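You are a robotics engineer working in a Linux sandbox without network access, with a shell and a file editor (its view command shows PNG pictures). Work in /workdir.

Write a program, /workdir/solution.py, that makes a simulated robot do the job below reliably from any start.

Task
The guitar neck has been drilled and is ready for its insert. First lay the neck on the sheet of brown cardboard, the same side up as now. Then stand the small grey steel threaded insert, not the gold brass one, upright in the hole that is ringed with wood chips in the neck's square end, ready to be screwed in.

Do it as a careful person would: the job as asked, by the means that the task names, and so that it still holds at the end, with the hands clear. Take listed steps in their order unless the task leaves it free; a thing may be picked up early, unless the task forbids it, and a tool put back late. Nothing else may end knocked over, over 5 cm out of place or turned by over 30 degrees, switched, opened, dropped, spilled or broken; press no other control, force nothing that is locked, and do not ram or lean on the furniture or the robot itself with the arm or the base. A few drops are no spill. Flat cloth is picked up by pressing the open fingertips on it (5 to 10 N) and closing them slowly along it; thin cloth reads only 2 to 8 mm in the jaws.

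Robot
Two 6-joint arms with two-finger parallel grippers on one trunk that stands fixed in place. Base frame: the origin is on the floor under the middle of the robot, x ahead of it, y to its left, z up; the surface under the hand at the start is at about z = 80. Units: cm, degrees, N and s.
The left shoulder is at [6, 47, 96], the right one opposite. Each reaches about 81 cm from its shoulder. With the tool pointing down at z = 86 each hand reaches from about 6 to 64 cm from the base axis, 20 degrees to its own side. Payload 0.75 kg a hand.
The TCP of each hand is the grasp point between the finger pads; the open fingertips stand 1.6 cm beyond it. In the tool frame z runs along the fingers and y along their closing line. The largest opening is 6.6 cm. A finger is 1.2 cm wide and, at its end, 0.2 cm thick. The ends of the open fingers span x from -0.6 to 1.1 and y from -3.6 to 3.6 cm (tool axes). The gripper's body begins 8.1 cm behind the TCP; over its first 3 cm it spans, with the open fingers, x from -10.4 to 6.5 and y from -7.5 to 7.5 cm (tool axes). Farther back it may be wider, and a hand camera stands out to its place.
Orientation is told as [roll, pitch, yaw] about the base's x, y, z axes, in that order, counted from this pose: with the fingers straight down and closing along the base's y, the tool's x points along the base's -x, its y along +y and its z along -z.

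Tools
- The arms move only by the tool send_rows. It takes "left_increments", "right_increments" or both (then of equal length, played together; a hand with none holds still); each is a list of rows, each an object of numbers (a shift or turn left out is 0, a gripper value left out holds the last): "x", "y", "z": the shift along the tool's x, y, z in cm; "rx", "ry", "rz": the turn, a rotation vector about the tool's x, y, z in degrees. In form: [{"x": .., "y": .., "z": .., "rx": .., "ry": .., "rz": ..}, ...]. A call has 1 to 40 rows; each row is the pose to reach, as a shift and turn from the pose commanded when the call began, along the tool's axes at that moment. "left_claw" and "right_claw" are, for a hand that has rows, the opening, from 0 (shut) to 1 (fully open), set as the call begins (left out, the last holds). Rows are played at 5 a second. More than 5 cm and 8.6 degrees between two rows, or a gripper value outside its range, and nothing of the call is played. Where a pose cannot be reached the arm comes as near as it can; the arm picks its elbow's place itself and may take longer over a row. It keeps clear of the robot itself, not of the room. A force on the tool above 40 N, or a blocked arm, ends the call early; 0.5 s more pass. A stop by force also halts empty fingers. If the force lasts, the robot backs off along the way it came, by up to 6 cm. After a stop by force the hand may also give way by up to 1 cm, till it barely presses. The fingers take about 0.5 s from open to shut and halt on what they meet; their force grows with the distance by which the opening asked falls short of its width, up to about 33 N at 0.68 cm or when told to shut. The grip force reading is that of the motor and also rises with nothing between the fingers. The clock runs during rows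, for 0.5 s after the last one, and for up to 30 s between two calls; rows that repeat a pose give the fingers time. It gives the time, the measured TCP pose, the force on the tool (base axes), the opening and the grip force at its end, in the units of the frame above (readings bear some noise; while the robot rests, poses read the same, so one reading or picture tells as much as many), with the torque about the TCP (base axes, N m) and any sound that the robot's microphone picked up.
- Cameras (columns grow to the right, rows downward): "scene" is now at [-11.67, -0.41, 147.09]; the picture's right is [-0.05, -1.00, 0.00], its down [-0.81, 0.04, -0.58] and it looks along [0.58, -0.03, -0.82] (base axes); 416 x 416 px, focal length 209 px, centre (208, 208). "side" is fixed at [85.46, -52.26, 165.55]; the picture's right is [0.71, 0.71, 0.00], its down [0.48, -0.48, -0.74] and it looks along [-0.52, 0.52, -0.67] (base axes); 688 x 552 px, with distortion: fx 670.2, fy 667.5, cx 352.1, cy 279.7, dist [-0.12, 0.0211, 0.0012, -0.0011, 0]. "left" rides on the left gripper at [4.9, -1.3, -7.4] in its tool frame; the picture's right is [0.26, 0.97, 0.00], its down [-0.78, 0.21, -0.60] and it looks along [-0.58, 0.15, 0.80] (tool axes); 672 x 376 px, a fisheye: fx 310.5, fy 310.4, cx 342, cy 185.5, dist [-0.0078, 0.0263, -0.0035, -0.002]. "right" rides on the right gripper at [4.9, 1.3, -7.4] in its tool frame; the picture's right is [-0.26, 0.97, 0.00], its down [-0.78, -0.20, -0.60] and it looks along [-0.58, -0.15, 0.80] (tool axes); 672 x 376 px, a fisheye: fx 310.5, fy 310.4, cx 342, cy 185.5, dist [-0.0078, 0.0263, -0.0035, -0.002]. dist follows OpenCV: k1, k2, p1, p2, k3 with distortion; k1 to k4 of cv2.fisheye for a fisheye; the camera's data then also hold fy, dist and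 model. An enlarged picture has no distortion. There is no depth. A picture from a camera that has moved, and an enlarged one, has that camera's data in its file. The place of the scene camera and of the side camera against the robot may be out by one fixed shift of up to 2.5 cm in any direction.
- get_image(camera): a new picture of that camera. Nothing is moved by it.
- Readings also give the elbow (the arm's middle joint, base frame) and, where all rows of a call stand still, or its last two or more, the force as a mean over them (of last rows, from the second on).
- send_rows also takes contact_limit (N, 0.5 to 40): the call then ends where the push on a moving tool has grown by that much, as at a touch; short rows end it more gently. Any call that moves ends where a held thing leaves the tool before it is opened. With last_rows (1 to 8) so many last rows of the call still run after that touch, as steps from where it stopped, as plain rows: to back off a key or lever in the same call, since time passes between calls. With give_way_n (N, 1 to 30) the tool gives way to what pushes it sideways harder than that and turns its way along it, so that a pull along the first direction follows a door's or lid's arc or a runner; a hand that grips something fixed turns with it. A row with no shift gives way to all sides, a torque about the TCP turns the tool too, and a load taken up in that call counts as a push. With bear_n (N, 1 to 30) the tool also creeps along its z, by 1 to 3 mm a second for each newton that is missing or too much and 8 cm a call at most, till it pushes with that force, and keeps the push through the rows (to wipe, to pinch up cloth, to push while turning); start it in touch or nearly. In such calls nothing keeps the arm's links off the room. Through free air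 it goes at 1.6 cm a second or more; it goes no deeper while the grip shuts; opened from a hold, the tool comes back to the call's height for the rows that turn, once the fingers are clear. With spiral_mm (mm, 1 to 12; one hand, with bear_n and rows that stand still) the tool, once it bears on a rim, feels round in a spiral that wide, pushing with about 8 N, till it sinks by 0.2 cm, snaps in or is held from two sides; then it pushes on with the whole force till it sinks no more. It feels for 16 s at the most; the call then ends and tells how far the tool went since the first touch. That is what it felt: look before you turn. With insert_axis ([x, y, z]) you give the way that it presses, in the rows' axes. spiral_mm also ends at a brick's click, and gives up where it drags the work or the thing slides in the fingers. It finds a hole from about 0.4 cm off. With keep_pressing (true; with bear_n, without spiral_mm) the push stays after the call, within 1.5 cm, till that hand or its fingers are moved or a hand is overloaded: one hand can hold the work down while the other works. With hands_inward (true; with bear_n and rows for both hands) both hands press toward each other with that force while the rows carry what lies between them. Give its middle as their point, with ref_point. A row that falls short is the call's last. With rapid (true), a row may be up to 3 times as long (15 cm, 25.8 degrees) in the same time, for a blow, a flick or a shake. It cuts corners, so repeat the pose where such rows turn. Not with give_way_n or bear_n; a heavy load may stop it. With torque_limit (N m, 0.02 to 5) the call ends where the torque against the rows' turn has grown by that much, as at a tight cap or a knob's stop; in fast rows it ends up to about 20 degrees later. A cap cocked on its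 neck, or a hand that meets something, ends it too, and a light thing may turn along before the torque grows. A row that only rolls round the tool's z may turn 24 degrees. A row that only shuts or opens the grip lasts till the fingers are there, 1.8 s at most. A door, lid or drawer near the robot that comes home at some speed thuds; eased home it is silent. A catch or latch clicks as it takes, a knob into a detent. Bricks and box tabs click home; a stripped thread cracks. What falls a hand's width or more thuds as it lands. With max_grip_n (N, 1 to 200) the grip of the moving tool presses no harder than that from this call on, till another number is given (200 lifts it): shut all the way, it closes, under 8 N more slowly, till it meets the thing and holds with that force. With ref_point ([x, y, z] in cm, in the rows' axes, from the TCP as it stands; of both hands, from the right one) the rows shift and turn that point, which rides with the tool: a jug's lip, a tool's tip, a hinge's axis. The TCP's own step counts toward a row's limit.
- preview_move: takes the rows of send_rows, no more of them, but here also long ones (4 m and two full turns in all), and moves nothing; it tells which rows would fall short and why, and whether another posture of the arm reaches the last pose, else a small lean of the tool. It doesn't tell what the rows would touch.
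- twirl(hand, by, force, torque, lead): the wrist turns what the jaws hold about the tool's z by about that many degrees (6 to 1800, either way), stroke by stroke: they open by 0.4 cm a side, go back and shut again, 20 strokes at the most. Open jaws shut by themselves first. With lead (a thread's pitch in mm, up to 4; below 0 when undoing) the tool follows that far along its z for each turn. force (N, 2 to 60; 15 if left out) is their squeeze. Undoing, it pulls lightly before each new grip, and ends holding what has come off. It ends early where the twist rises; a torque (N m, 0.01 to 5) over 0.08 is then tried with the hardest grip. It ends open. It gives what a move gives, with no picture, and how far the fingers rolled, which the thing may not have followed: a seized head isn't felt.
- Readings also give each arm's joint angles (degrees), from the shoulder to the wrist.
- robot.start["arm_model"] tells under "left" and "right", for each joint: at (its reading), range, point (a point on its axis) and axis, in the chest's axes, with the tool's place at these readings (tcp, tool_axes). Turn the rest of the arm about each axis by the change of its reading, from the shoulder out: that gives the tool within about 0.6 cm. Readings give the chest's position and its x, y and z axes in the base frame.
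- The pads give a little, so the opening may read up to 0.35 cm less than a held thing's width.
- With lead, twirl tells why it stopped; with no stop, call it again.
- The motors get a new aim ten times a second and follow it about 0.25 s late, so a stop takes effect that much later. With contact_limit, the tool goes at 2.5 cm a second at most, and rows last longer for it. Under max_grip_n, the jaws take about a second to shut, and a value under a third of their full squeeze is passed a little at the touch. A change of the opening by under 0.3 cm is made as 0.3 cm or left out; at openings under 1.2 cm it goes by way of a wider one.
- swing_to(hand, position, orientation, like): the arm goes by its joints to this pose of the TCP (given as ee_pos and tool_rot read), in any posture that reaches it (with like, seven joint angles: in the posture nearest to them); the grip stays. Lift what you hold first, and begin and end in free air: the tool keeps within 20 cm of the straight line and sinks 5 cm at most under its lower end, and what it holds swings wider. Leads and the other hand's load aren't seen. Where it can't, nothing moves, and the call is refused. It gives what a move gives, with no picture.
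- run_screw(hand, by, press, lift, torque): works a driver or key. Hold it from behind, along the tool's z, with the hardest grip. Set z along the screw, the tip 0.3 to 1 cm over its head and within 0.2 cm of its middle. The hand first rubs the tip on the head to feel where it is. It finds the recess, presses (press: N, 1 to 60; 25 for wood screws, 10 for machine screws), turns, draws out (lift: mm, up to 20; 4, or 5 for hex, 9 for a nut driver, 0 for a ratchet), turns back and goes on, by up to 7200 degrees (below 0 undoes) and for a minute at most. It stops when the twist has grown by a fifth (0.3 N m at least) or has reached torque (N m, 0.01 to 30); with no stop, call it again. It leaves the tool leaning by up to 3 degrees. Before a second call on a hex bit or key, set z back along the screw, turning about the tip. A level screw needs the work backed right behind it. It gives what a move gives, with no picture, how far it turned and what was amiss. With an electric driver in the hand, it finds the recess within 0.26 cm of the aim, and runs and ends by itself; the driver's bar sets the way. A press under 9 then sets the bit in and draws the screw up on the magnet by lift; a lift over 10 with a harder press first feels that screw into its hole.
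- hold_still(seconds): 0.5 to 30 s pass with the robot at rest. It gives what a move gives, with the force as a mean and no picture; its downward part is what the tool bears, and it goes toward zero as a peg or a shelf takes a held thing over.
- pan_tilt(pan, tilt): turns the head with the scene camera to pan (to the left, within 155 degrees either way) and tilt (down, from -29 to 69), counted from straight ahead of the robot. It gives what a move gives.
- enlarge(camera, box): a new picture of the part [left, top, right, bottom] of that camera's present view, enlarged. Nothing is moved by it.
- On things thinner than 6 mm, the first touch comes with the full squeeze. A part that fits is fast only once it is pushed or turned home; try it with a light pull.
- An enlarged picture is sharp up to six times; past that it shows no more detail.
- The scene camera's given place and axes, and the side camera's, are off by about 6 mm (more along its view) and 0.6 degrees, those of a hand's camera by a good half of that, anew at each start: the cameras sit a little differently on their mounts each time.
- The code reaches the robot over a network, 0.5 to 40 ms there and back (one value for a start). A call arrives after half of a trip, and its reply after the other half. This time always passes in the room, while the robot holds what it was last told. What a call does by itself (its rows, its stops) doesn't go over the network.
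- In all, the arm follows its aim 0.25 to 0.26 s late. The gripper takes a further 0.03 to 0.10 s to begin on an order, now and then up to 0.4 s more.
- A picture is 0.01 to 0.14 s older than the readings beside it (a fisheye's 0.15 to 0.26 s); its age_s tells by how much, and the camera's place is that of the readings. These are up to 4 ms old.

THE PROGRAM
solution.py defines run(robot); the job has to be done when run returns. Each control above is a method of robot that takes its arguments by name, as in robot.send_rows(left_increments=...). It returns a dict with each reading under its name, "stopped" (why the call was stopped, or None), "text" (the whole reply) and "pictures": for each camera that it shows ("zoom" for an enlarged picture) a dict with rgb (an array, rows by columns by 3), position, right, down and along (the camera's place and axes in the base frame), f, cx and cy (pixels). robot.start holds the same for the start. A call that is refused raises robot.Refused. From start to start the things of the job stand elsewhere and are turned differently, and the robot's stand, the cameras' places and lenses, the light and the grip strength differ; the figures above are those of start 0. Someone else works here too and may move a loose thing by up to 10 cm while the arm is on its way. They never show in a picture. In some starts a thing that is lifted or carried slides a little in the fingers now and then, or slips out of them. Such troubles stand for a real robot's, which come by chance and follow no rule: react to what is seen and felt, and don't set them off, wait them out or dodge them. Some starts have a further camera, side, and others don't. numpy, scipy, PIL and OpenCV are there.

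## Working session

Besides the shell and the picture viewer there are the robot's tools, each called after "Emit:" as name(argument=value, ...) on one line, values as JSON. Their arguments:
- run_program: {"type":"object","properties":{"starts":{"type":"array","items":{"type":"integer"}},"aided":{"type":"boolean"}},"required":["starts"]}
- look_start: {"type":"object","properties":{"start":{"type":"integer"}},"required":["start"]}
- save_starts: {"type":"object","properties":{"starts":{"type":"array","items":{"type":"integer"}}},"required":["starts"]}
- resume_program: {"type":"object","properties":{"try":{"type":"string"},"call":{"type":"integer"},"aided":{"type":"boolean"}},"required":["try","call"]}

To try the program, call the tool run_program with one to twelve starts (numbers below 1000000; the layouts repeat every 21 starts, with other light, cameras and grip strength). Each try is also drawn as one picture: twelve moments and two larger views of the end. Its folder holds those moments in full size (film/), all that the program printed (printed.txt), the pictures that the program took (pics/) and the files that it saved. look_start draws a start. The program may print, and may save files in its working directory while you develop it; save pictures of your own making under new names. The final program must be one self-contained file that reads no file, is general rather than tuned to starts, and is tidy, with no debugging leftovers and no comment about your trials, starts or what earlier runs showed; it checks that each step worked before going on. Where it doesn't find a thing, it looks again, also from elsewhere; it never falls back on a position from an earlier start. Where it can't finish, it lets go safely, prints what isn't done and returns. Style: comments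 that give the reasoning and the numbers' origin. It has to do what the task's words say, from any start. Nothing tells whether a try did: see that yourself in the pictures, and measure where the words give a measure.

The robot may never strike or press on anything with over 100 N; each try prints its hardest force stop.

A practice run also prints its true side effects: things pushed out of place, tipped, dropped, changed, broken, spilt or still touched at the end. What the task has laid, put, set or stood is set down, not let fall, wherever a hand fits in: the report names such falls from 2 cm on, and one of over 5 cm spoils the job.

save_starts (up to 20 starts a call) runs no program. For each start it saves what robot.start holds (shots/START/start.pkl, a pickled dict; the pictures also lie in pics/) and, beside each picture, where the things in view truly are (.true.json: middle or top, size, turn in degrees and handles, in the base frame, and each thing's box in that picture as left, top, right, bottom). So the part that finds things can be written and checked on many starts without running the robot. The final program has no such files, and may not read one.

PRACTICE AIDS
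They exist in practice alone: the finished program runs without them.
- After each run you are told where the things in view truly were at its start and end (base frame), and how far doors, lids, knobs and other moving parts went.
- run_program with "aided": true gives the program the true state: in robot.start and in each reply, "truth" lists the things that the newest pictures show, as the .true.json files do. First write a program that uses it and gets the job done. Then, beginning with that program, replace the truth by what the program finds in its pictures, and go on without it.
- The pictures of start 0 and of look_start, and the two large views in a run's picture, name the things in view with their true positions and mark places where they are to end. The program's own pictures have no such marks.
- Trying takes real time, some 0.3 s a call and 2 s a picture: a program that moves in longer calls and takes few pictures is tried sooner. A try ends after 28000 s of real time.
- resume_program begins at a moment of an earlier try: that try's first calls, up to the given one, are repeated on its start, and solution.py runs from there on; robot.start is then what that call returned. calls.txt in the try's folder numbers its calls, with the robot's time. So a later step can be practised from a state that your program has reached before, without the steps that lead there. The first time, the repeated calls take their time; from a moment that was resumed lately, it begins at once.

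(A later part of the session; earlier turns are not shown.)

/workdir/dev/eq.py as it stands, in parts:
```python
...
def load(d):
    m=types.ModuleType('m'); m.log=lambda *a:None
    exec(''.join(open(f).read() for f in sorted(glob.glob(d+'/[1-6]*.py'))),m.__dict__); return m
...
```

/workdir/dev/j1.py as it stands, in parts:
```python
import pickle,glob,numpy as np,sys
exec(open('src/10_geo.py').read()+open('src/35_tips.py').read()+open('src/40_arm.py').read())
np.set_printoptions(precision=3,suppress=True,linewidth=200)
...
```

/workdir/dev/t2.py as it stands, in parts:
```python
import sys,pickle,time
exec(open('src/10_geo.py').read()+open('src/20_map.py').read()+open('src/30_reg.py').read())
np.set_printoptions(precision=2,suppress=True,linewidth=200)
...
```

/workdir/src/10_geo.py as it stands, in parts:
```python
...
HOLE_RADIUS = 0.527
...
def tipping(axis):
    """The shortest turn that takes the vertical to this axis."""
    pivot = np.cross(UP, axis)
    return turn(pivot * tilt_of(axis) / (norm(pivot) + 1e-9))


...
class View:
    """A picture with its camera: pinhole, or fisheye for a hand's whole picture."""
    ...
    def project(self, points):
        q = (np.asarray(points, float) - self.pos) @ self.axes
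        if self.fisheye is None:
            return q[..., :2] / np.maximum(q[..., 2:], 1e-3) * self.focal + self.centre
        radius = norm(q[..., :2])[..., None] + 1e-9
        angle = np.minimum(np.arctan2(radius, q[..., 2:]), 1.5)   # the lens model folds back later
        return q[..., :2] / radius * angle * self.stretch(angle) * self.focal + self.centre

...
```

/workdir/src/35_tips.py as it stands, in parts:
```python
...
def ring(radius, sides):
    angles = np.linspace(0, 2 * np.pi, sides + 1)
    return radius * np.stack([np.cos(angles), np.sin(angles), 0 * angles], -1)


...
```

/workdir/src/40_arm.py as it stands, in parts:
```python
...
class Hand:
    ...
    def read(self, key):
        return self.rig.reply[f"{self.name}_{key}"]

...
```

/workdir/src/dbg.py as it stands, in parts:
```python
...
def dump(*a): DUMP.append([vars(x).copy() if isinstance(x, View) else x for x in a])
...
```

Emit:
run_program(starts=[213,215,216,217,218,219,222,223,224,225,226,230])

```text
start 213: the program ran to its end; ended at 150 s after 104 calls; force stops 0; side effects: none; picture: runs/047_start213/film.png
truly, at the start (base frame, cm): guitar neck middle [31.5, -18.4, 81.3], turned -90.0 degrees; cardboard sheet middle [55.5, 5.5, 80.2], turned 90.0 degrees; steel threaded insert middle [46.5, -3.5, 81.0], turned 90.0 degrees; neck heel hole top [31.5, 8.0, 80.9], turned -90.0 degrees; brass threaded insert middle [46.5, 6.5, 81.0], turned 90.0 degrees; plywood board middle [62.6, -55.1, 97.8], turned -90.0 degrees; quill lock lever middle [63.9, -47.5, 128.0], turned to 70.0 degrees (shut 0.0, open 70.0); grip mat middle [63.5, -56.5, 97.2], its own corners [[50.2, -36.0, 97.2], [50.2, -76.1, 97.2], [71.0, -77.4, 97.2], [80.0, -36.0, 97.2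]], 100% lying open
truly, at the end (base frame, cm): guitar neck middle [52.2, 2.0, 81.7], turned -91.0 degrees; cardboard sheet middle [55.5, 5.5, 80.2], turned 90.0 degrees; steel threaded insert middle [52.5, 28.3, 83.7], turned 115.0 degrees; neck heel hole top [52.4, 28.4, 81.3], turned -91.0 degrees; mahogany trial block middle [35.0, 65.0, 81.4], turned -90.0 degrees; plywood board middle [62.6, -55.1, 97.8], turned -90.0 degrees; drill press switch middle [56.6, -54.3, 133.2], turned to -25.0 degrees (shut -25.0, open 25.0); grip mat middle [63.5, -56.5, 97.2], its own corners [[50.2, -36.0, 97.2], [50.2, -76.1, 97.2], [71.0, -77.4, 97.2], [80.0, -36.0, 97.2]], 100% lying open; drill chuck middle [65.0, -55.0, 118.1], turned to 0.0 degrees (shut 0.0, open 360.0); long hex key middle [48.3, 70.0, 81.0], turned -90.0 degrees; drill press table middle [64.5, -55.6, 95.4], slid to 0.0 (shut 0.0, open 4.0); quill lock lever middle [63.9, -47.5, 128.0], turned to 70.0 degrees (shut 0.0, open 70.0); drill quill middle [65.0, -55.0, 128.9], slid to 0.0 (shut 0.0, open 6.0)
truly, parts that move: quill lock lever turns from 0 (shut) to 70 (open) degrees: 70 at the start, 70 to 70 on the way, 70 at the end; vise jaw slides from 0 (shut) to 90 (open) mm: 80 at the start, 80 to 80 on the way, 80 at the end; drill press switch turns from -25 (shut) to 25 (open) degrees: -25 at the start, -25 to -25 on the way, -25 at the end; drill chuck turns from 0 (shut) to 360 (open) degrees: 0 at the start, 0 to 0 on the way, 0 at the end; drill press table slides from 0 (shut) to 40 (open) mm: 0 at the start, 0 to 0 on the way, 0 at the end; drill quill slides from 0 (shut) to 60 (open) mm: 0 at the start, 0 to 0 on the way, 0 at the end

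start 215: the program ran to its end; ended at 171 s after 124 calls; force stops 0; side effects: none; picture: runs/047_start215/film.png
truly, at the start (base frame, cm): guitar neck middle [31.5, 32.0, 81.3], turned 89.0 degrees; cardboard sheet middle [62.3, 5.9, 80.2], turned 96.0 degrees; steel threaded insert middle [54.3, -4.0, 81.0], turned 96.0 degrees; neck heel hole top [31.0, 5.7, 80.9], turned 89.0 degrees; brass threaded insert middle [53.2, 5.9, 81.0], turned 96.0 degrees; right bench drawer middle [47.2, -13.0, 67.8], slid to 0.0 (shut 0.0, open 34.0)
truly, at the end (base frame, cm): guitar neck middle [60.2, 10.5, 81.7], turned 88.0 degrees; cardboard sheet middle [62.3, 5.9, 80.2], turned 96.0 degrees; neck heel hole top [59.2, -15.8, 81.3], turned 88.0 degrees; black neck bolt middle [40.0, 65.0, 83.6], turned -90.0 degrees; mahogany trial block middle [40.0, 65.0, 81.4], turned -90.0 degrees; long hex key middle [53.3, 70.0, 81.0], turned -90.0 degrees; drill press switch middle [61.6, -54.3, 133.2], turned to -25.0 degrees (shut -25.0, open 25.0); vise jaw middle [25.8, 83.0, 85.8], slid to 8.0 (shut 0.0, open 9.0); plywood board middle [67.6, -55.1, 97.8], turned -90.0 degrees; grip mat middle [68.5, -56.5, 97.2], its own corners [[55.2, -36.0, 97.2], [55.2, -76.1, 97.2], [76.0, -77.4, 97.2], [85.0, -36.0, 97.2]], 100% lying open; drill chuck middle [70.0, -55.0, 118.1], turned to 0.0 degrees (shut 0.0, open 360.0); vise handle middle [17.1, 83.0, 84.0], turned to 7200.0 degrees (shut 0.0, open 8100.0)
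truly, parts that move: right bench drawer slides from 0 (shut) to 340 (open) mm: 0 at the start, 0 to 0 on the way, 0 at the end; vise jaw slides from 0 (shut) to 90 (open) mm: 80 at the start, 80 to 80 on the way, 80 at the end; vise handle turns from 0 (shut) to 8100 (open) degrees: 7200 at the start, 7200 to 7200 on the way, 7200 at the end; drill chuck turns from 0 (shut) to 360 (open) degrees: 0 at the start, 0 to 0 on the way, 0 at the end; drill press switch turns from -25 (shut) to 25 (open) degrees: -25 at the start, -25 to -25 on the way, -25 at the end; left bench drawer slides from 0 (shut) to 340 (open) mm: 0 at the start, 0 to 0 on the way, 0 at the end; drill press table slides from 0 (shut) to 40 (open) mm: 0 at the start, 0 to 0 on the way, 0 at the end; quill lock lever turns from 0 (shut) to 70 (open) degrees: 70 at the start, 70 to 70 on the way, 70 at the end
Looking again: the steel insert is not where it was expected.

start 216: the program ran to its end; ended at 182 s after 131 calls; force stops 0; side effects: none; picture: runs/047_start216/film.png
truly, at the start (base frame, cm): guitar neck middle [31.3, -27.1, 81.3], turned -84.0 degrees; cardboard sheet middle [59.8, 6.2, 80.2], turned 94.0 degrees; steel threaded insert middle [51.5, -3.5, 81.0], turned 94.0 degrees; neck heel hole top [28.7, -0.9, 80.9], turned -84.0 degrees; brass threaded insert middle [50.8, 6.5, 81.0], turned 94.0 degrees
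truly, at the end (base frame, cm): guitar neck middle [58.2, 4.1, 81.7], turned -94.0 degrees; cardboard sheet middle [59.8, 6.2, 80.2], turned 94.0 degrees; steel threaded insert middle [60.1, 30.4, 83.7], turned 131.0 degrees; neck heel hole top [60.1, 30.4, 81.3], turned -94.0 degrees; mahogany trial block middle [35.0, 65.0, 81.4], turned -90.0 degrees; plywood board middle [62.6, -55.1, 97.8], turned -90.0 degrees; drill press switch middle [56.6, -54.3, 133.2], turned to -25.0 degrees (shut -25.0, open 25.0); long hex key middle [48.3, 70.0, 81.0], turned -90.0 degrees; grip mat middle [63.5, -56.5, 97.2], its own corners [[50.2, -36.0, 97.2], [50.2, -76.1, 97.2], [71.0, -77.4, 97.2], [80.0, -36.0, 97.2]], 100% lying open; drill chuck middle [65.0, -55.0, 118.1], turned to 0.0 degrees (shut 0.0, open 360.0); drill press table middle [64.5, -55.6, 95.4], slid to 0.0 (shut 0.0, open 4.0); quill lock lever middle [63.9, -47.5, 128.0], turned to 70.0 degrees (shut 0.0, open 70.0); drill quill middle [65.0, -55.0, 128.9], slid to 0.0 (shut 0.0, open 6.0)
truly, parts that move: drill press switch turns from -25 (shut) to 25 (open) degrees: -25 at the start, -25 to -25 on the way, -25 at the end; drill chuck turns from 0 (shut) to 360 (open) degrees: 0 at the start, 0 to 0 on the way, 0 at the end; drill press table slides from 0 (shut) to 40 (open) mm: 0 at the start, 0 to 0 on the way, 0 at the end; quill lock lever turns from 0 (shut) to 70 (open) degrees: 70 at the start, 70 to 70 on the way, 70 at the end; drill quill slides from 0 (shut) to 60 (open) mm: 0 at the start, 0 to 0 on the way, 0 at the end; vise jaw slides from 0 (shut) to 90 (open) mm: 80 at the start, 80 to 80 on the way, 80 at the end; fifth tuner post turns from -720 (shut) to 720 (open) degrees: -0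 at the start, -0 to -0 on the way, -0 at the end

start 217: the program ran to its end; ended at 488 s after 405 calls; force stops 0; side effects: insert tipped; picture: runs/047_start217/film.png
truly, at the start (base frame, cm): guitar neck middle [28.5, -12.5, 81.3], turned -91.0 degrees; cardboard sheet middle [55.9, 11.5, 80.2], turned -86.0 degrees; steel threaded insert middle [64.3, 21.1, 81.0], turned -86.0 degrees; neck heel hole top [28.8, 13.9, 80.9], turned -91.0 degrees; right bench drawer middle [42.2, -8.0, 67.8], slid to 0.0 (shut 0.0, open 34.0)
truly, at the end (base frame, cm): guitar neck middle [43.9, 6.5, 81.7], turned -87.0 degrees; cardboard sheet middle [56.0, 11.5, 80.2], turned -86.0 degrees; steel threaded insert middle [42.6, 32.8, 83.6], turned -91.0 degrees; neck heel hole top [42.4, 32.8, 81.3], turned -87.0 degrees; black neck bolt middle [35.0, 70.0, 83.6], turned -90.0 degrees; mahogany trial block middle [35.0, 70.0, 81.4], turned -90.0 degrees; plywood board middle [62.6, -50.1, 97.8], turned -90.0 degrees; drill press switch middle [56.6, -49.3, 133.2], turned to -25.0 degrees (shut -25.0, open 25.0); grip mat middle [63.5, -51.5, 97.2], its own corners [[50.2, -31.0, 97.2], [50.2, -71.1, 97.2], [71.0, -72.4, 97.2], [80.0, -31.0, 97.2]], 100% lying open; drill chuck middle [65.0, -50.0, 118.1], turned to 0.0 degrees (shut 0.0, open 360.0); drill press table middle [64.5, -50.6, 95.4], slid to 0.0 (shut 0.0, open 4.0); quill lock lever middle [63.9, -42.5, 128.0], turned to 70.0 degrees (shut 0.0, open 70.0); long hex key middle [48.3, 75.0, 81.0], turned -90.0 degrees; drill quill middle [65.0, -50.0, 128.9], slid to 0.0 (shut 0.0, open 6.0)
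truly, parts that move: right bench drawer slides from 0 (shut) to 340 (open) mm: 0 at the start, 0 to 0 on the way, 0 at the end; left bench drawer slides from 0 (shut) to 340 (open) mm: 0 at the start, 0 to 0 on the way, 0 at the end; drill press switch turns from -25 (shut) to 25 (open) degrees: -25 at the start, -25 to -25 on the way, -25 at the end; drill chuck turns from 0 (shut) to 360 (open) degrees: 0 at the start, 0 to 0 on the way, 0 at the end; drill press table slides from 0 (shut) to 40 (open) mm: 0 at the start, 0 to 0 on the way, 0 at the end; quill lock lever turns from 0 (shut) to 70 (open) degrees: 70 at the start, 70 to 70 on the way, 70 at the end; drill quill slides from 0 (shut) to 60 (open) mm: 0 at the start, 0 to 0 on the way, 0 at the end
Looking again: the steel insert is not where it was expected.
Looking again: the steel insert is not where it was expected.
Looking again: the steel insert does not stand upright.
Looking again: the steel insert is not where it was expected.
Looking again: the steel insert does not stand upright.
Looking again: the steel insert is not where it was expected.
Looking again: the steel insert does not stand upright.
Looking again: the steel insert is not where it was expected.
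Looking again: the steel insert is not where it was expected.
Looking again: the steel insert does not stand upright.
Looking again: the steel insert is not where it was expected.
Looking again: the steel insert is not where it was expected.
Looking again: the steel insert is not where it was expected.
Looking again: the steel insert is not where it was expected.
Looking again: the steel insert does not stand upright.
Looking again: the steel insert is not where it was expected.
Looking again: the steel insert is not where it was expected.
Not done: the steel insert does not stand in the hole.

start 218: the program ran to its end; ended at 147 s after 104 calls; force stops 0; side effects: none; picture: runs/047_start218/film.png
truly, at the start (base frame, cm): guitar neck middle [30.6, -7.5, 81.3], turned -91.0 degrees; cardboard sheet middle [54.0, 8.0, 80.2], turned -90.0 degrees; steel threaded insert middle [63.0, 17.0, 81.0], turned -90.0 degrees; neck heel hole top [31.2, 18.8, 80.9], turned -91.0 degrees; brass threaded insert middle [63.0, 7.0, 81.0], turned -90.0 degrees; black neck bolt middle [35.0, 65.0, 83.6], turned -90.0 degrees; mahogany trial block middle [35.0, 65.0, 81.4], turned -90.0 degrees
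truly, at the end (base frame, cm): guitar neck middle [45.5, 4.3, 81.7], turned -90.0 degrees; cardboard sheet middle [54.0, 8.0, 80.2], turned -90.0 degrees; steel threaded insert middle [45.4, 30.7, 83.7], turned -89.0 degrees; neck heel hole top [45.4, 30.7, 81.3], turned -90.0 degrees; black neck bolt middle [35.0, 65.0, 83.6], turned -90.0 degrees; mahogany trial block middle [35.0, 65.0, 81.4], turned -90.0 degrees; plywood board middle [62.6, -55.1, 97.8], turned -90.0 degrees; drill press switch middle [56.6, -54.3, 133.2], turned to -25.0 degrees (shut -25.0, open 25.0); long hex key middle [48.3, 70.0, 81.0], turned -90.0 degrees; grip mat middle [63.5, -56.5, 97.2], its own corners [[50.2, -36.0, 97.2], [50.2, -76.1, 97.2], [71.0, -77.4, 97.2], [80.0, -36.0, 97.2]], 100% lying open; drill chuck middle [65.0, -55.0, 118.1], turned to 0.0 degrees (shut 0.0, open 360.0); drill press table middle [64.5, -55.6, 95.4], slid to 0.0 (shut 0.0, open 4.0); quill lock lever middle [63.9, -47.5, 128.0], turned to 70.0 degrees (shut 0.0, open 70.0); vise jaw middle [20.8, 83.0, 85.8], slid to 8.0 (shut 0.0, open 9.0); drill quill middle [65.0, -55.0, 128.9], slid to 0.0 (shut 0.0, open 6.0)
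truly, parts that move: vise jaw slides from 0 (shut) to 90 (open) mm: 80 at the start, 80 to 80 on the way, 80 at the end; drill press switch turns from -25 (shut) to 25 (open) degrees: -25 at the start, -25 to -25 on the way, -25 at the end; drill chuck turns from 0 (shut) to 360 (open) degrees: 0 at the start, 0 to 0 on the way, 0 at the end; drill press table slides from 0 (shut) to 40 (open) mm: 0 at the start, 0 to 0 on the way, 0 at the end; quill lock lever turns from 0 (shut) to 70 (open) degrees: 70 at the start, 70 to 70 on the way, 70 at the end; drill quill slides from 0 (shut) to 60 (open) mm: 0 at the start, 0 to 0 on the way, 0 at the end; sixth tuner post turns from -720 (shut) to 720 (open) degrees: -0 at the start, -0 to -0 on the way, -0 at the end

start 219: the program ran to its end; ended at 628 s after 487 calls; force stops 0; side effects: insert tipped; picture: runs/047_start219/film.png
truly, at the start (base frame, cm): guitar neck middle [26.6, -19.5, 81.3], turned -97.0 degrees; cardboard sheet middle [54.0, 8.0, 80.2], turned -90.0 degrees; steel threaded insert middle [63.0, 17.0, 81.0], turned -90.0 degrees; neck heel hole top [29.9, 6.6, 80.9], turned -97.0 degrees; right bench drawer middle [42.2, -13.0, 67.8], slid to 0.0 (shut 0.0, open 34.0)
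truly, at the end (base frame, cm): guitar neck middle [44.6, 5.8, 81.7], turned -91.0 degrees; cardboard sheet middle [54.0, 8.0, 80.2], turned -90.0 degrees; steel threaded insert middle [45.2, 32.1, 83.6], turned -95.0 degrees; neck heel hole top [45.0, 32.1, 81.3], turned -91.0 degrees; mahogany trial block middle [35.0, 65.0, 81.4], turned -90.0 degrees; plywood board middle [62.6, -55.1, 97.8], turned -90.0 degrees; drill press switch middle [56.6, -54.3, 133.2], turned to -25.0 degrees (shut -25.0, open 25.0); long hex key middle [48.3, 70.0, 81.0], turned -90.0 degrees; grip mat middle [63.5, -56.5, 97.2], its own corners [[50.2, -36.0, 97.2], [50.2, -76.1, 97.2], [71.0, -77.4, 97.2], [80.0, -36.0, 97.2]], 100% lying open; drill chuck middle [65.0, -55.0, 118.1], turned to 0.0 degrees (shut 0.0, open 360.0); drill press table middle [64.5, -55.6, 95.4], slid to 0.0 (shut 0.0, open 4.0); quill lock lever middle [63.9, -47.5, 128.0], turned to 70.0 degrees (shut 0.0, open 70.0); drill quill middle [65.0, -55.0, 128.9], slid to 0.0 (shut 0.0, open 6.0)
truly, parts that move: right bench drawer slides from 0 (shut) to 340 (open) mm: 0 at the start, 0 to 0 on the way, 0 at the end; vise jaw slides from 0 (shut) to 90 (open) mm: 80 at the start, 80 to 80 on the way, 80 at the end; left bench drawer slides from 0 (shut) to 340 (open) mm: 0 at the start, 0 to 0 on the way, 0 at the end; drill press switch turns from -25 (shut) to 25 (open) degrees: -25 at the start, -25 to -25 on the way, -25 at the end; drill chuck turns from 0 (shut) to 360 (open) degrees: 0 at the start, 0 to 0 on the way, 0 at the end; drill press table slides from 0 (shut) to 40 (open) mm: 0 at the start, 0 to 0 on the way, 0 at the end; quill lock lever turns from 0 (shut) to 70 (open) degrees: 70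 at the start, 70 to 70 on the way, 70 at the end; drill quill slides from 0 (shut) to 60 (open) mm: 0 at the start, 0 to 0 on the way, 0 at the end
Looking again: the hole is not to be seen.
Looking again: the hole is not to be seen.
Looking again: the steel insert is not where it was expected.
Looking again: the steel insert is not where it was expected.
Looking again: the steel insert is not where it was expected.
Looking again: the steel insert is not where it was expected.
Looking again: the steel insert is not where it was expected.
Looking again: the steel insert is not where it was expected.
Looking again: the steel insert is not where it was expected.
Looking again: the steel insert is not where it was expected.
Looking again: the steel insert is not where it was expected.
Looking again: the steel insert is not where it was expected.
Looking again: the steel insert is not where it was expected.
Looking again: the steel insert is not where it was expected.
Looking again: the steel insert is not where it was expected.
Looking again: the steel insert is not where it was expected.
Looking again: the steel insert is not where it was expected.
Not done: the steel insert does not stand in the hole.

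start 222: the program ran to its end; ended at 141 s after 97 calls; force stops 0; side effects: none; picture: runs/047_start222/film.png
truly, at the start (base frame, cm): guitar neck middle [31.5, -18.4, 81.3], turned -90.0 degrees; cardboard sheet middle [55.2, 8.4, 80.2], turned 88.0 degrees; steel threaded insert middle [45.9, -0.3, 81.0], turned 88.0 degrees; neck heel hole top [31.5, 8.0, 80.9], turned -90.0 degrees; brass threaded insert middle [46.2, 9.7, 81.0], turned 88.0 degrees; right bench drawer middle [42.2, -13.0, 67.8], slid to 0.0 (shut 0.0, open 34.0)
truly, at the end (base frame, cm): guitar neck middle [52.3, 3.4, 81.7], turned -100.0 degrees; cardboard sheet middle [55.2, 8.4, 80.2], turned 88.0 degrees; steel threaded insert middle [56.8, 29.3, 83.7], turned 118.0 degrees; neck heel hole top [56.8, 29.3, 81.3], turned -100.0 degrees; black neck bolt middle [35.0, 65.0, 83.6], turned -90.0 degrees; mahogany trial block middle [35.0, 65.0, 81.4], turned -90.0 degrees; plywood board middle [62.6, -55.1, 97.8], turned -90.0 degrees; drill press switch middle [56.6, -54.3, 133.2], turned to -25.0 degrees (shut -25.0, open 25.0); grip mat middle [63.5, -56.5, 97.2], its own corners [[50.2, -36.0, 97.2], [50.2, -76.1, 97.2], [71.0, -77.4, 97.2], [80.0, -36.0, 97.2]], 100% lying open; drill chuck middle [65.0, -55.0, 118.1], turned to 0.0 degrees (shut 0.0, open 360.0); long hex key middle [48.3, 70.0, 81.0], turned -90.0 degrees; drill press table middle [64.5, -55.6, 95.4], slid to 0.0 (shut 0.0, open 4.0); quill lock lever middle [63.9, -47.5, 128.0], turned to 70.0 degrees (shut 0.0, open 70.0); vise jaw middle [20.8, 83.0, 85.8], slid to 8.0 (shut 0.0, open 9.0); drill quill middle [65.0, -55.0, 128.9], slid to 0.0 (shut 0.0, open 6.0)
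truly, parts that move: right bench drawer slides from 0 (shut) to 340 (open) mm: 0 at the start, 0 to 0 on the way, 0 at the end; vise jaw slides from 0 (shut) to 90 (open) mm: 80 at the start, 80 to 80 on the way, 80 at the end; left bench drawer slides from 0 (shut) to 340 (open) mm: 0 at the start, 0 to 0 on the way, 0 at the end; drill chuck turns from 0 (shut) to 360 (open) degrees: 0 at the start, 0 to 0 on the way, 0 at the end; drill press table slides from 0 (shut) to 40 (open) mm: 0 at the start, 0 to 0 on the way, 0 at the end; quill lock lever turns from 0 (shut) to 70 (open) degrees: 70 at the start, 70 to 70 on the way, 70 at the end; drill quill slides from 0 (shut) to 60 (open) mm: 0 at the start, 0 to 0 on the way, 0 at the end; drill press switch turns from -25 (shut) to 25 (open) degrees: -25 at the start, -25 to -25 on the way, -25 at the end

start 223: the program ran to its end; ended at 547 s after 415 calls; force stops 0; side effects: none; picture: runs/047_start223/film.png
truly, at the start (base frame, cm): guitar neck middle [33.3, -24.7, 81.3], turned -93.0 degrees; cardboard sheet middle [59.5, -3.0, 80.2], turned 92.0 degrees; steel threaded insert middle [50.9, -12.4, 81.0], turned 92.0 degrees; neck heel hole top [34.5, 1.6, 80.9], turned -93.0 degrees; brass threaded insert middle [50.5, -2.4, 81.0], turned 92.0 degrees; right bench drawer middle [47.2, -18.0, 67.8], slid to 0.0 (shut 0.0, open 34.0)
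truly, at the end (base frame, cm): guitar neck middle [56.7, -3.5, 81.7], turned -90.0 degrees; cardboard sheet middle [59.6, -3.0, 80.2], turned 92.0 degrees; steel threaded insert middle [56.7, 22.8, 83.7], turned 118.0 degrees; neck heel hole top [56.7, 22.8, 81.3], turned -90.0 degrees; black neck bolt middle [40.0, 60.0, 83.6], turned -90.0 degrees; mahogany trial block middle [40.0, 60.0, 81.4], turned -90.0 degrees; long hex key middle [53.3, 65.0, 81.0], turned -90.0 degrees; drill press switch middle [61.6, -59.3, 133.2], turned to -25.0 degrees (shut -25.0, open 25.0); plywood board middle [67.6, -60.1, 97.8], turned -90.0 degrees
truly, parts that move: right bench drawer slides from 0 (shut) to 340 (open) mm: 0 at the start, 0 to 0 on the way, 0 at the end; vise jaw slides from 0 (shut) to 90 (open) mm: 80 at the start, 80 to 80 on the way, 80 at the end; drill press switch turns from -25 (shut) to 25 (open) degrees: -25 at the start, -25 to -25 on the way, -25 at the end; vise handle turns from 0 (shut) to 8100 (open) degrees: 7200 at the start, 7200 to 7200 on the way, 7200 at the end; left bench drawer slides from 0 (shut) to 340 (open) mm: 0 at the start, 0 to 0 on the way, 0 at the end; drill press table slides from 0 (shut) to 40 (open) mm: 0 at the start, 0 to 0 on the way, 0 at the end
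Looking again: the steel insert is not where it was expected.
Looking again: the steel insert is not where it was expected.
Looking again: the steel insert is not where it was expected.
Looking again: the steel insert is not where it was expected.
Looking again: the steel insert is not where it was expected.
Looking again: the steel insert is not where it was expected.
Looking again: the steel insert is not where it was expected.
Looking again: the steel insert is not where it was expected.

start 224: the program ran to its end; ended at 210 s after 160 calls; force stops 0; side effects: none; picture: runs/047_start224/film.png
truly, at the start (base frame, cm): guitar neck middle [27.5, -6.0, 81.3], turned -96.0 degrees; cardboard sheet middle [54.0, 8.0, 80.2], turned -90.0 degrees; steel threaded insert middle [63.0, 17.0, 81.0], turned -90.0 degrees; neck heel hole top [30.2, 20.2, 80.9], turned -96.0 degrees; brass threaded insert middle [63.0, 7.0, 81.0], turned -90.0 degrees; black neck bolt middle [35.0, 65.0, 83.6], turned -90.0 degrees; mahogany trial block middle [35.0, 65.0, 81.4], turned -90.0 degrees
truly, at the end (base frame, cm): guitar neck middle [45.3, 4.4, 81.7], turned -90.0 degrees; cardboard sheet middle [54.0, 8.0, 80.2], turned -90.0 degrees; steel threaded insert middle [45.4, 30.8, 83.7], turned -84.0 degrees; neck heel hole top [45.3, 30.8, 81.3], turned -90.0 degrees; black neck bolt middle [35.0, 65.0, 83.6], turned -90.0 degrees; mahogany trial block middle [35.0, 65.0, 81.4], turned -90.0 degrees; plywood board middle [62.6, -55.1, 97.8], turned -90.0 degrees; drill press switch middle [56.6, -54.3, 133.2], turned to -25.0 degrees (shut -25.0, open 25.0); grip mat middle [63.5, -56.5, 97.2], its own corners [[50.2, -36.0, 97.2],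 [50.2, -76.1, 97.2], [71.0, -77.4, 97.2], [80.0, -36.0, 97.2]], 100% lying open; long hex key middle [48.3, 70.0, 81.0], turned -90.0 degrees; drill chuck middle [65.0, -55.0, 118.1], turned to 0.0 degrees (shut 0.0, open 360.0); drill press table middle [64.5, -55.6, 95.4], slid to 0.0 (shut 0.0, open 4.0); quill lock lever middle [63.9, -47.5, 128.0], turned to 70.0 degrees (shut 0.0, open 70.0); drill quill middle [65.0, -55.0, 128.9], slid to 0.0 (shut 0.0, open 6.0)
truly, parts that move: vise jaw slides from 0 (shut) to 90 (open) mm: 80 at the start, 80 to 80 on the way, 80 at the end; drill chuck turns from 0 (shut) to 360 (open) degrees: 0 at the start, 0 to 0 on the way, 0 at the end; drill press table slides from 0 (shut) to 40 (open) mm: 0 at the start, 0 to 0 on the way, 0 at the end; quill lock lever turns from 0 (shut) to 70 (open) degrees: 70 at the start, 70 to 70 on the way, 70 at the end; drill quill slides from 0 (shut) to 60 (open) mm: 0 at the start, 0 to 0 on the way, 0 at the end; drill press switch turns from -25 (shut) to 25 (open) degrees: -25 at the start, -25 to -25 on the way, -25 at the end

start 225: the program ran to its end; ended at 235 s after 181 calls; force stops 0; side effects: none; picture: runs/047_start225/film.png
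truly, at the start (base frame, cm): guitar neck middle [26.8, -19.5, 81.3], turned -95.0 degrees; cardboard sheet middle [54.0, 8.0, 80.2], turned -90.0 degrees; steel threaded insert middle [63.0, 17.0, 81.0], turned -90.0 degrees; neck heel hole top [29.1, 6.8, 80.9], turned -95.0 degrees; brass threaded insert middle [63.0, 7.0, 81.0], turned -90.0 degrees; black neck bolt middle [35.0, 65.0, 83.6], turned -90.0 degrees
truly, at the end (base frame, cm): guitar neck middle [44.1, 5.8, 81.7], turned -91.0 degrees; cardboard sheet middle [54.0, 8.0, 80.2], turned -90.0 degrees; steel threaded insert middle [44.5, 32.2, 83.7], turned -100.0 degrees; neck heel hole top [44.5, 32.1, 81.3], turned -91.0 degrees; mahogany trial block middle [35.0, 65.0, 81.4], turned -90.0 degrees; plywood board middle [62.6, -55.1, 97.8], turned -90.0 degrees; drill press switch middle [56.6, -54.3, 133.2], turned to -25.0 degrees (shut -25.0, open 25.0); long hex key middle [48.3, 70.0, 81.0], turned -90.0 degrees; grip mat middle [63.5, -56.5, 97.2], its own corners [[50.2, -36.0, 97.2], [50.2, -76.1, 97.2], [71.0, -77.4, 97.2], [80.0, -36.0, 97.2]], 100% lying open; drill chuck middle [65.0, -55.0, 118.1], turned to 0.0 degrees (shut 0.0, open 360.0); drill press table middle [64.5, -55.6, 95.4], slid to 0.0 (shut 0.0, open 4.0); quill lock lever middle [63.9, -47.5, 128.0], turned to 70.0 degrees (shut 0.0, open 70.0); vise jaw middle [20.8, 83.0, 85.8], slid to 8.0 (shut 0.0, open 9.0); drill quill middle [65.0, -55.0, 128.9], slid to 0.0 (shut 0.0, open 6.0)
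truly, parts that move: vise jaw slides from 0 (shut) to 90 (open) mm: 80 at the start, 80 to 80 on the way, 80 at the end; drill press switch turns from -25 (shut) to 25 (open) degrees: -25 at the start, -25 to -25 on the way, -25 at the end; drill chuck turns from 0 (shut) to 360 (open) degrees: 0 at the start, 0 to 0 on the way, 0 at the end; drill press table slides from 0 (shut) to 40 (open) mm: 0 at the start, 0 to 0 on the way, 0 at the end; quill lock lever turns from 0 (shut) to 70 (open) degrees: 70 at the start, 70 to 70 on the way, 70 at the end; drill quill slides from 0 (shut) to 60 (open) mm: 0 at the start, 0 to 0 on the way, 0 at the end; sixth tuner post turns from -720 (shut) to 720 (open) degrees: -0 at the start, -0 to -0 on the way, -0 at the end

start 226: the program ran to its end; ended at 142 s after 97 calls; force stops 0; side effects: none; picture: runs/047_start226/film.png
truly, at the start (base frame, cm): guitar neck middle [31.5, -18.4, 81.3], turned -90.0 degrees; cardboard sheet middle [57.7, 6.3, 80.2], turned 90.0 degrees; steel threaded insert middle [48.6, -2.6, 81.0], turned 90.0 degrees; neck heel hole top [31.5, 8.0, 80.9], turned -90.0 degrees; brass threaded insert middle [48.7, 7.4, 81.0], turned 90.0 degrees; right bench drawer middle [42.2, -13.0, 67.8], slid to 0.0 (shut 0.0, open 34.0)
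truly, at the end (base frame, cm): guitar neck middle [55.4, 1.2, 81.7], turned -94.0 degrees; cardboard sheet middle [57.7, 6.3, 80.2], turned 90.0 degrees; steel threaded insert middle [57.3, 27.5, 83.7], turned 116.0 degrees; neck heel hole top [57.3, 27.5, 81.3], turned -94.0 degrees; black neck bolt middle [35.0, 65.0, 83.6], turned -90.0 degrees; mahogany trial block middle [35.0, 65.0, 81.4], turned -90.0 degrees; plywood board middle [62.6, -55.1, 97.8], turned -90.0 degrees; grip mat middle [63.5, -56.5, 97.2], its own corners [[50.2, -36.0, 97.2], [50.2, -76.1, 97.2], [71.0, -77.3, 97.2], [80.0, -36.0, 97.2]], 100% lying open; drill chuck middle [65.0, -55.0, 118.1], turned to 0.0 degrees (shut 0.0, open 360.0); long hex key middle [48.3, 70.0, 81.0], turned -90.0 degrees; drill press table middle [64.5, -55.6, 95.4], slid to 0.0 (shut 0.0, open 4.0); quill lock lever middle [63.9, -47.4, 128.0], turned to 70.0 degrees (shut 0.0, open 70.0); drill quill middle [65.0, -55.0, 128.9], slid to 0.0 (shut 0.0, open 6.0); left bench drawer middle [42.2, 45.0, 67.8], slid to 0.0 (shut 0.0, open 34.0)
truly, parts that move: right bench drawer slides from 0 (shut) to 340 (open) mm: 0 at the start, 0 to 0 on the way, 0 at the end; vise jaw slides from 0 (shut) to 90 (open) mm: 80 at the start, 80 to 80 on the way, 80 at the end; left bench drawer slides from 0 (shut) to 340 (open) mm: 0 at the start, 0 to 0 on the way, 0 at the end; drill press switch turns from -25 (shut) to 25 (open) degrees: -25 at the start, -25 to -25 on the way, -25 at the end; drill chuck turns from 0 (shut) to 360 (open) degrees: 0 at the start, 0 to 0 on the way, 0 at the end; drill press table slides from 0 (shut) to 40 (open) mm: 0 at the start, 0 to 0 on the way, 0 at the end; quill lock lever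 turns from 0 (shut) to 70 (open) degrees: 70 at the start, 70 to 70 on the way, 70 at the end; drill quill slides from 0 (shut) to 60 (open) mm: 0 at the start, 0 to 0 on the way, 0 at the end

start 230: the program ran to its end; ended at 264 s after 183 calls; force stops 1, the hardest at 40 N; side effects: none; picture: runs/047_start230/film.png
truly, at the start (base frame, cm): guitar neck middle [31.5, -18.4, 81.3], turned -90.0 degrees; cardboard sheet middle [59.0, 3.5, 80.2], turned 91.0 degrees; steel threaded insert middle [50.2, -5.7, 81.0], turned 91.0 degrees; neck heel hole top [31.5, 8.0, 80.9], turned -90.0 degrees; brass threaded insert middle [50.0, 4.3, 81.0], turned 91.0 degrees
truly, at the end (base frame, cm): guitar neck middle [56.0, 2.9, 81.7], turned -93.0 degrees; cardboard sheet middle [59.0, 3.5, 80.2], turned 91.0 degrees; steel threaded insert middle [57.4, 29.2, 83.7], turned 79.0 degrees; neck heel hole top [57.4, 29.2, 81.3], turned -93.0 degrees; black neck bolt middle [35.0, 65.0, 83.6], turned -90.0 degrees; mahogany trial block middle [35.0, 65.0, 81.4], turned -90.0 degrees; plywood board middle [62.6, -55.1, 97.8], turned -90.0 degrees; drill press switch middle [56.6, -54.3, 133.2], turned to -25.0 degrees (shut -25.0, open 25.0); grip mat middle [63.5, -56.5, 97.2], its own corners [[50.2, -36.0, 97.2], [50.2, -76.1, 97.2], [71.0, -77.4, 97.2], [80.0, -36.0, 97.2]], 100% lying open; drill chuck middle [65.0, -55.0, 118.1], turned to 0.0 degrees (shut 0.0, open 360.0); long hex key middle [48.3, 70.0, 81.0], turned -90.0 degrees; drill press table middle [64.5, -55.6, 95.4], slid to 0.0 (shut 0.0, open 4.0); quill lock lever middle [63.9, -47.5, 128.0], turned to 70.0 degrees (shut 0.0, open 70.0); vise jaw middle [20.8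, 83.0, 85.8], slid to 8.0 (shut 0.0, open 9.0); drill quill middle [65.0, -55.0, 128.9], slid to 0.0 (shut 0.0, open 6.0)
truly, parts that move: vise jaw slides from 0 (shut) to 90 (open) mm: 80 at the start, 80 to 80 on the way, 80 at the end; drill press switch turns from -25 (shut) to 25 (open) degrees: -25 at the start, -25 to -25 on the way, -25 at the end; drill chuck turns from 0 (shut) to 360 (open) degrees: 0 at the start, 0 to 0 on the way, 0 at the end; drill press table slides from 0 (shut) to 40 (open) mm: 0 at the start, 0 to 0 on the way, 0 at the end; quill lock lever turns from 0 (shut) to 70 (open) degrees: 70 at the start, 70 to 70 on the way, 70 at the end; drill quill slides from 0 (shut) to 60 (open) mm: 0 at the start, 0 to 0 on the way, 0 at the end
Looking again: a move was cut short: stopped in row 9 (left hand): the held thing left the tool; the commanded pose is now the measured one.
Looking again: a move was cut short: stopped in row 8 (right hand): the held thing left the tool; the commanded pose is now the measured one.
Looking again: the steel insert is not where it was expected.
```

```bash
cd /workdir; L=runs/047_start217/log.txt; n=$(grep -n '^direct' $L | head -1 | cut -d: -f1); sed -n "$n,+75p" $L | cut -c1-170
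```

```text
direct 0.581373968519021 25.999999999999996
grip [('left', 3.0, 0.1, array([ 24.66,  48.98, 107.83]))]
   left at [61.13 22.25 89.65] miss [-0.13 -0.03 -0.29] [ 0.26  0.41 -0.04] F [-25.1, 11.6, -1.6] 3.0
   left at [61.86 21.96 84.68] miss [-0.01 -0.05 -0.26] [-0.03  0.21 -0.23] F [7.2, -3.8, 5.6] 3.0
socket [ 0.79  0.18 -0.43] [-1.37 -0.36] 0.96 0
   left at [61.86 21.95 82.4 ] miss [-0.   -0.06 -0.14] [-0.1   0.24 -0.05] F [1.1, -0.8, 5.8] 3.0
socket [-0.12  0.04  0.25] [1.21 0.11] 0.98 0
   left at [61.85 21.97 81.54] miss [-0.02 -0.04 -0.1 ] [ 0.09  0.09 -0.11] F [-25.1, 10.3, 1.9] 3.0
socket [ 0.   -0.01  0.05] [-0.14 -0.05] 0.98 0
   left at [61.83 21.91 80.94] miss [-0.04 -0.09 -0.05] [-0.11  0.08 -0.2 ] F [1.2, -1.8, 5.2] 3.0
   left at [61.84 21.9  80.92] miss [ 0.01 -0.01 -0.02] [-0.04 -0.09 -0.  ] F [13.3, -6.2, -1.4] 3.0
grip [('left', 1.12, 20.0, array([61.79, 21.96, 80.91]))]
socket [-0.03  0.08  0.03] [0.41 0.03] 0.98 0
held [0.35 0.05 0.31] 0.41377194630116526
   left at [61.72 21.97 85.53] miss [-0.06  0.01 -0.2 ] [ 0.08  0.18 -0.1 ] F [-2.6, 1.7, -8.9] 1.12
   left at [40.3  33.62 85.68] miss [ 0.06 -0.08 -0.05] [ 0.2   0.13 -0.02] F [13.6, -6.9, -4.2] 1.12
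   left at [40.67 33.44 85.71] miss [ 0.11 -0.13 -0.02] [ 0.05  0.01 -0.17] F [-12.6, 3.2, 0.9] 1.12
socket [ 0.84 -0.19 -0.56] [-3.31  0.15] 0.96 0
held [-0.23  0.21  1.21] 3.316942477127328
hole [39.88 33.82 83.12] [-0.21  0.01  0.02] 0.52
   left at [40.72 33.45 85.68] miss [-0.    0.01 -0.08] [ 0.07 -0.19 -0.09] F [-13.9, 4.4, -0.3] 1.12
   left at [39.48 33.75 85.88] miss [ 0.07 -0.05  0.03] [-0.19 -0.09 -0.  ] F [15.2, -4.4, -3.7] 1.12
socket [-0.34  0.06  0.24] [0.56 1.  ] 0.86 0
held [-0.    0.11  0.85] 1.1513919434722528
hole [39.79 33.79 83.18] [-0.09 -0.04  0.06] 0.5
   left at [39.65 33.68 86.  ] miss [-0.08 -0.02 -0.06] [ 0.08  0.13 -0.02] F [-13.3, 5.4, -1.2] 1.12
socket [-0.05  0.    0.04] [1.31 0.43] 0.86 0
held [0.04 0.1  0.79] 1.3787854104458226
hole [39.79 33.77 83.17] [ 0.   -0.02 -0.01] 0.53
   left at [39.67 33.72 84.64] miss [ 0.06 -0.03  0.02] [ 0.17  0.1  -0.08] F [2.9, -2.6, 7.4] 1.12
down 0.7 [ 0.16 -0.07  0.72]
   left at [39.58 33.74 83.9 ] miss [ 0.09 -0.06 -0.07] [ 0.09  0.13 -0.12] F [2.4, -2.0, 6.9] 1.12
down 0.05 [ 0.08 -0.05 -0.02]
   left at [39.59 33.82 84.95] miss [ 0.01  0.08 -0.15] [-0.    0.16 -0.16] F [-1.1, 0.3, -10.9] 1.12
   left at [39.75 33.65 86.01] miss [-0.06 -0.03 -0.11] [-0.    0.16 -0.06] F [-2.3, 0.6, -11.7] 1.12
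socket [ 0.06 -0.04 -0.04] [0.96 0.02] 0.86 0
held [-0.01  0.1   0.86] 0.9625969750899886
hole [39.78 33.75 83.18] [-0.01 -0.03  0.01] 0.68
   left at [39.74 33.67 85.63] miss [ 0.07 -0.03 -0.03] [ 0.1  -0.09 -0.29] F [1.5, -0.6, 6.7] 1.12
socket [ 0.02  0.03 -0.02] [0.42 0.71] 0.86 0
held [-0.02  0.13  0.88] 0.8197912121796908
hole [39.76 33.78 83.14] [-0.02  0.04 -0.04] 0.61
   left at [39.52 33.69 84.6 ] miss [ 0.07 -0.09 -0.06] [ 0.19 -0.12 -0.15] F [2.6, 0.5, 7.1] 1.12
down 0.7 [ 0.13 -0.1   0.64]
   left at [39.42 33.74 83.94] miss [ 0.06 -0.08 -0.08] [ 0.17  0.1  -0.08] F [3.2, -1.9, 6.9] 1.12
down 0.05 [ 0.02 -0.05 -0.03]
   left at [39.37 33.74 83.93] miss [-0.04 -0.   -0.01] [-0.09  0.03  0.06] F [-2.8, 0.9, -3.0] 1.12
grip [('left', 3.02, 0.1, array([39.37, 33.69, 83.94]))]
socket [ 0.63 -0.5  -0.14] [ 2.79 -0.82] 0.38 0
socket [ 0.76  0.15 -1.06] [ 3.42 16.8 ] 0.39 15
socket [ 1.71  0.09 -1.32] [-41.13  11.07] 0.4 -15
socket [-1.19  0.09  0.99] [26.64 -9.41] 0.56 30
socket [ 0.63  0.32 -0.57] [-19.97  41.2 ] 0.41 -30
TROUBLE in hand 3.02
   left at [39.91 33.85 86.64] miss [-0.06 -0.04 -0.11] [-0.12 -0.06 -0.14] F [-0.7, 0.4, -10.5] 3.02
TROUBLE the steel insert is not where it was expected
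   left at [39.85 33.87 93.87] miss [-0.06  0.02 -0.13] [-0.04 -0.09 -0.  ] F [0.9, 0.1, -10.1] 3.02
survey neck [40.06 33.58] -86.79461250416412 sheet [52.95 12.36] 94.0 steel [40.11 33.49 83.1 ] [62.36 11.95 80.4 ] 0.9987644097423177
direct 0.0 17.999999999999986
grip [('left', 3.02, 0.0, array([ 24.56,  48.97, 107.73]))]
   left at [39.65 33.82 92.56] miss [-0.15  0.21 -0.06] [-0.01  0.15 -0.05] F [-13.1, 6.0, -1.5] 3.02
   left at [40.24 33.41 87.68] miss [ 0.01 -0.04  0.06] [ 0.03  0.25 -0.15] F [3.9, -0.2, 5.9] 3.02
socket [ 0.91  0.17 -0.08] [6.51 9.67] 0.48 0
socket [-0.84  0.44 -0.51] [12.95 -4.63] 0.47 15
socket [-0.6  -1.51  0.5 ] [-6.87 -6.22] 0.47 -15
socket [0.22 0.4  0.66] [25.28 -5.82] 0.57 30
socket [-0.61 -1.51  0.5 ] [-6.94 -6.14] 0.47 -30
TROUBLE in hand 3.02
   left at [40.16 33.36 90.59] miss [-0.08 -0.05 -0.09] [-0.02  0.22 -0.03] F [-0.8, -0.2, -11.3] 3.02
TROUBLE the steel insert is not where it was expected
   left at [40.11 33.33 93.96] miss [-0.05 -0.02 -0.04] [-0.13 -0.06 -0.03] F [0.4, 0.9, -11.1] 3.02
survey neck [40.15 34.04] -86.89303613309328 sheet [53.01 12.74] 93.5 steel [40.25 34.04 83.1 ] [62.46 12.4  80.4 ] 1.0175835436483271
direct 0.0 17.999999999999986
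grip [('left', 3.02, 0.0, array([ 24.57,  49.06, 107.69]))]
   left at [39.88 33.98 92.49] miss [-0.05 -0.18 -0.13] [-0.14  0.08 -0.07] F [-11.5, 5.2, -0.7] 3.02
   left at [40.48 33.91 87.51] miss [ 0.11 -0.09 -0.11] [ 0.09 -0.11 -0.18] F [3.5, -2.0, 8.3] 3.02
```

```bash
cd /workdir && cat > dev/pics.py <<'E'
"""python3 dev/pics.py RUN first last [kinds]: montage of the hand's close pictures with the fitted hexagon / rim."""
import sys,pickle,numpy as np,cv2
sys.path.insert(0,'.')
exec(''.join(open(f'src/{n}').read() for n in ('10_geo.py','20_map.py','30_reg.py','35_tips.py')))
D=pickle.load(open(f'runs/{sys.argv[1]}/dump.pkl','rb'))
def V(d):
    v=View.__new__(View); v.__dict__.update(d); return v
items=[]
for i,d in enumerate(D):
    if items and items[-1][1][1]['rgb'] is d[1]['rgb']: items[-1][2].append(d)
    else: items.append([i,d,[d]])
sel=eval(sys.argv[2]); S=int(sys.argv[3]) if len(sys.argv)>3 else 380
tiles=[]
for k in sel:
    if k>=len(items): break
    i,d,ds=items[k]; v=V(d[1]); im=v.rgb.copy()
    for e in ds:
        if e[0]=='socket':
            _,_,top,reach,ax,found,fax,rating=e
            pts=v.project(found+ring(0.6,24)@tipping(fax).T)
            cv2.polylines(im,[pts.astype(np.int32)],True,(0,255,0) if rating>.68 else (255,0,0),1)
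            cv2.drawMarker(im,tuple(int(x) for x in v.project(top)),(0,255,255),cv2.MARKER_CROSS,12,1)
        else:
            pts=v.project(e[4]+ring(HOLE_RADIUS,24)); cv2.polylines(im,[pts.astype(np.int32)],True,(0,128,255) if e[5]>.2 else (255,0,255),1)
    im=cv2.resize(im,(S,S),interpolation=cv2.INTER_AREA); cv2.putText(im,str(k),(5,20),0,.7,(255,255,255),2); tiles.append(im)
n=1520//S
while len(tiles)%n: tiles.append(0*tiles[0])
cv2.imwrite('v/m.png',np.vstack([np.hstack(tiles[i:i+n]) for i in range(0,len(tiles),n)])[...,::-1]); print(len(items))
E
python3 dev/pics.py 047_start217 'range(12)'
```

```text
26
```

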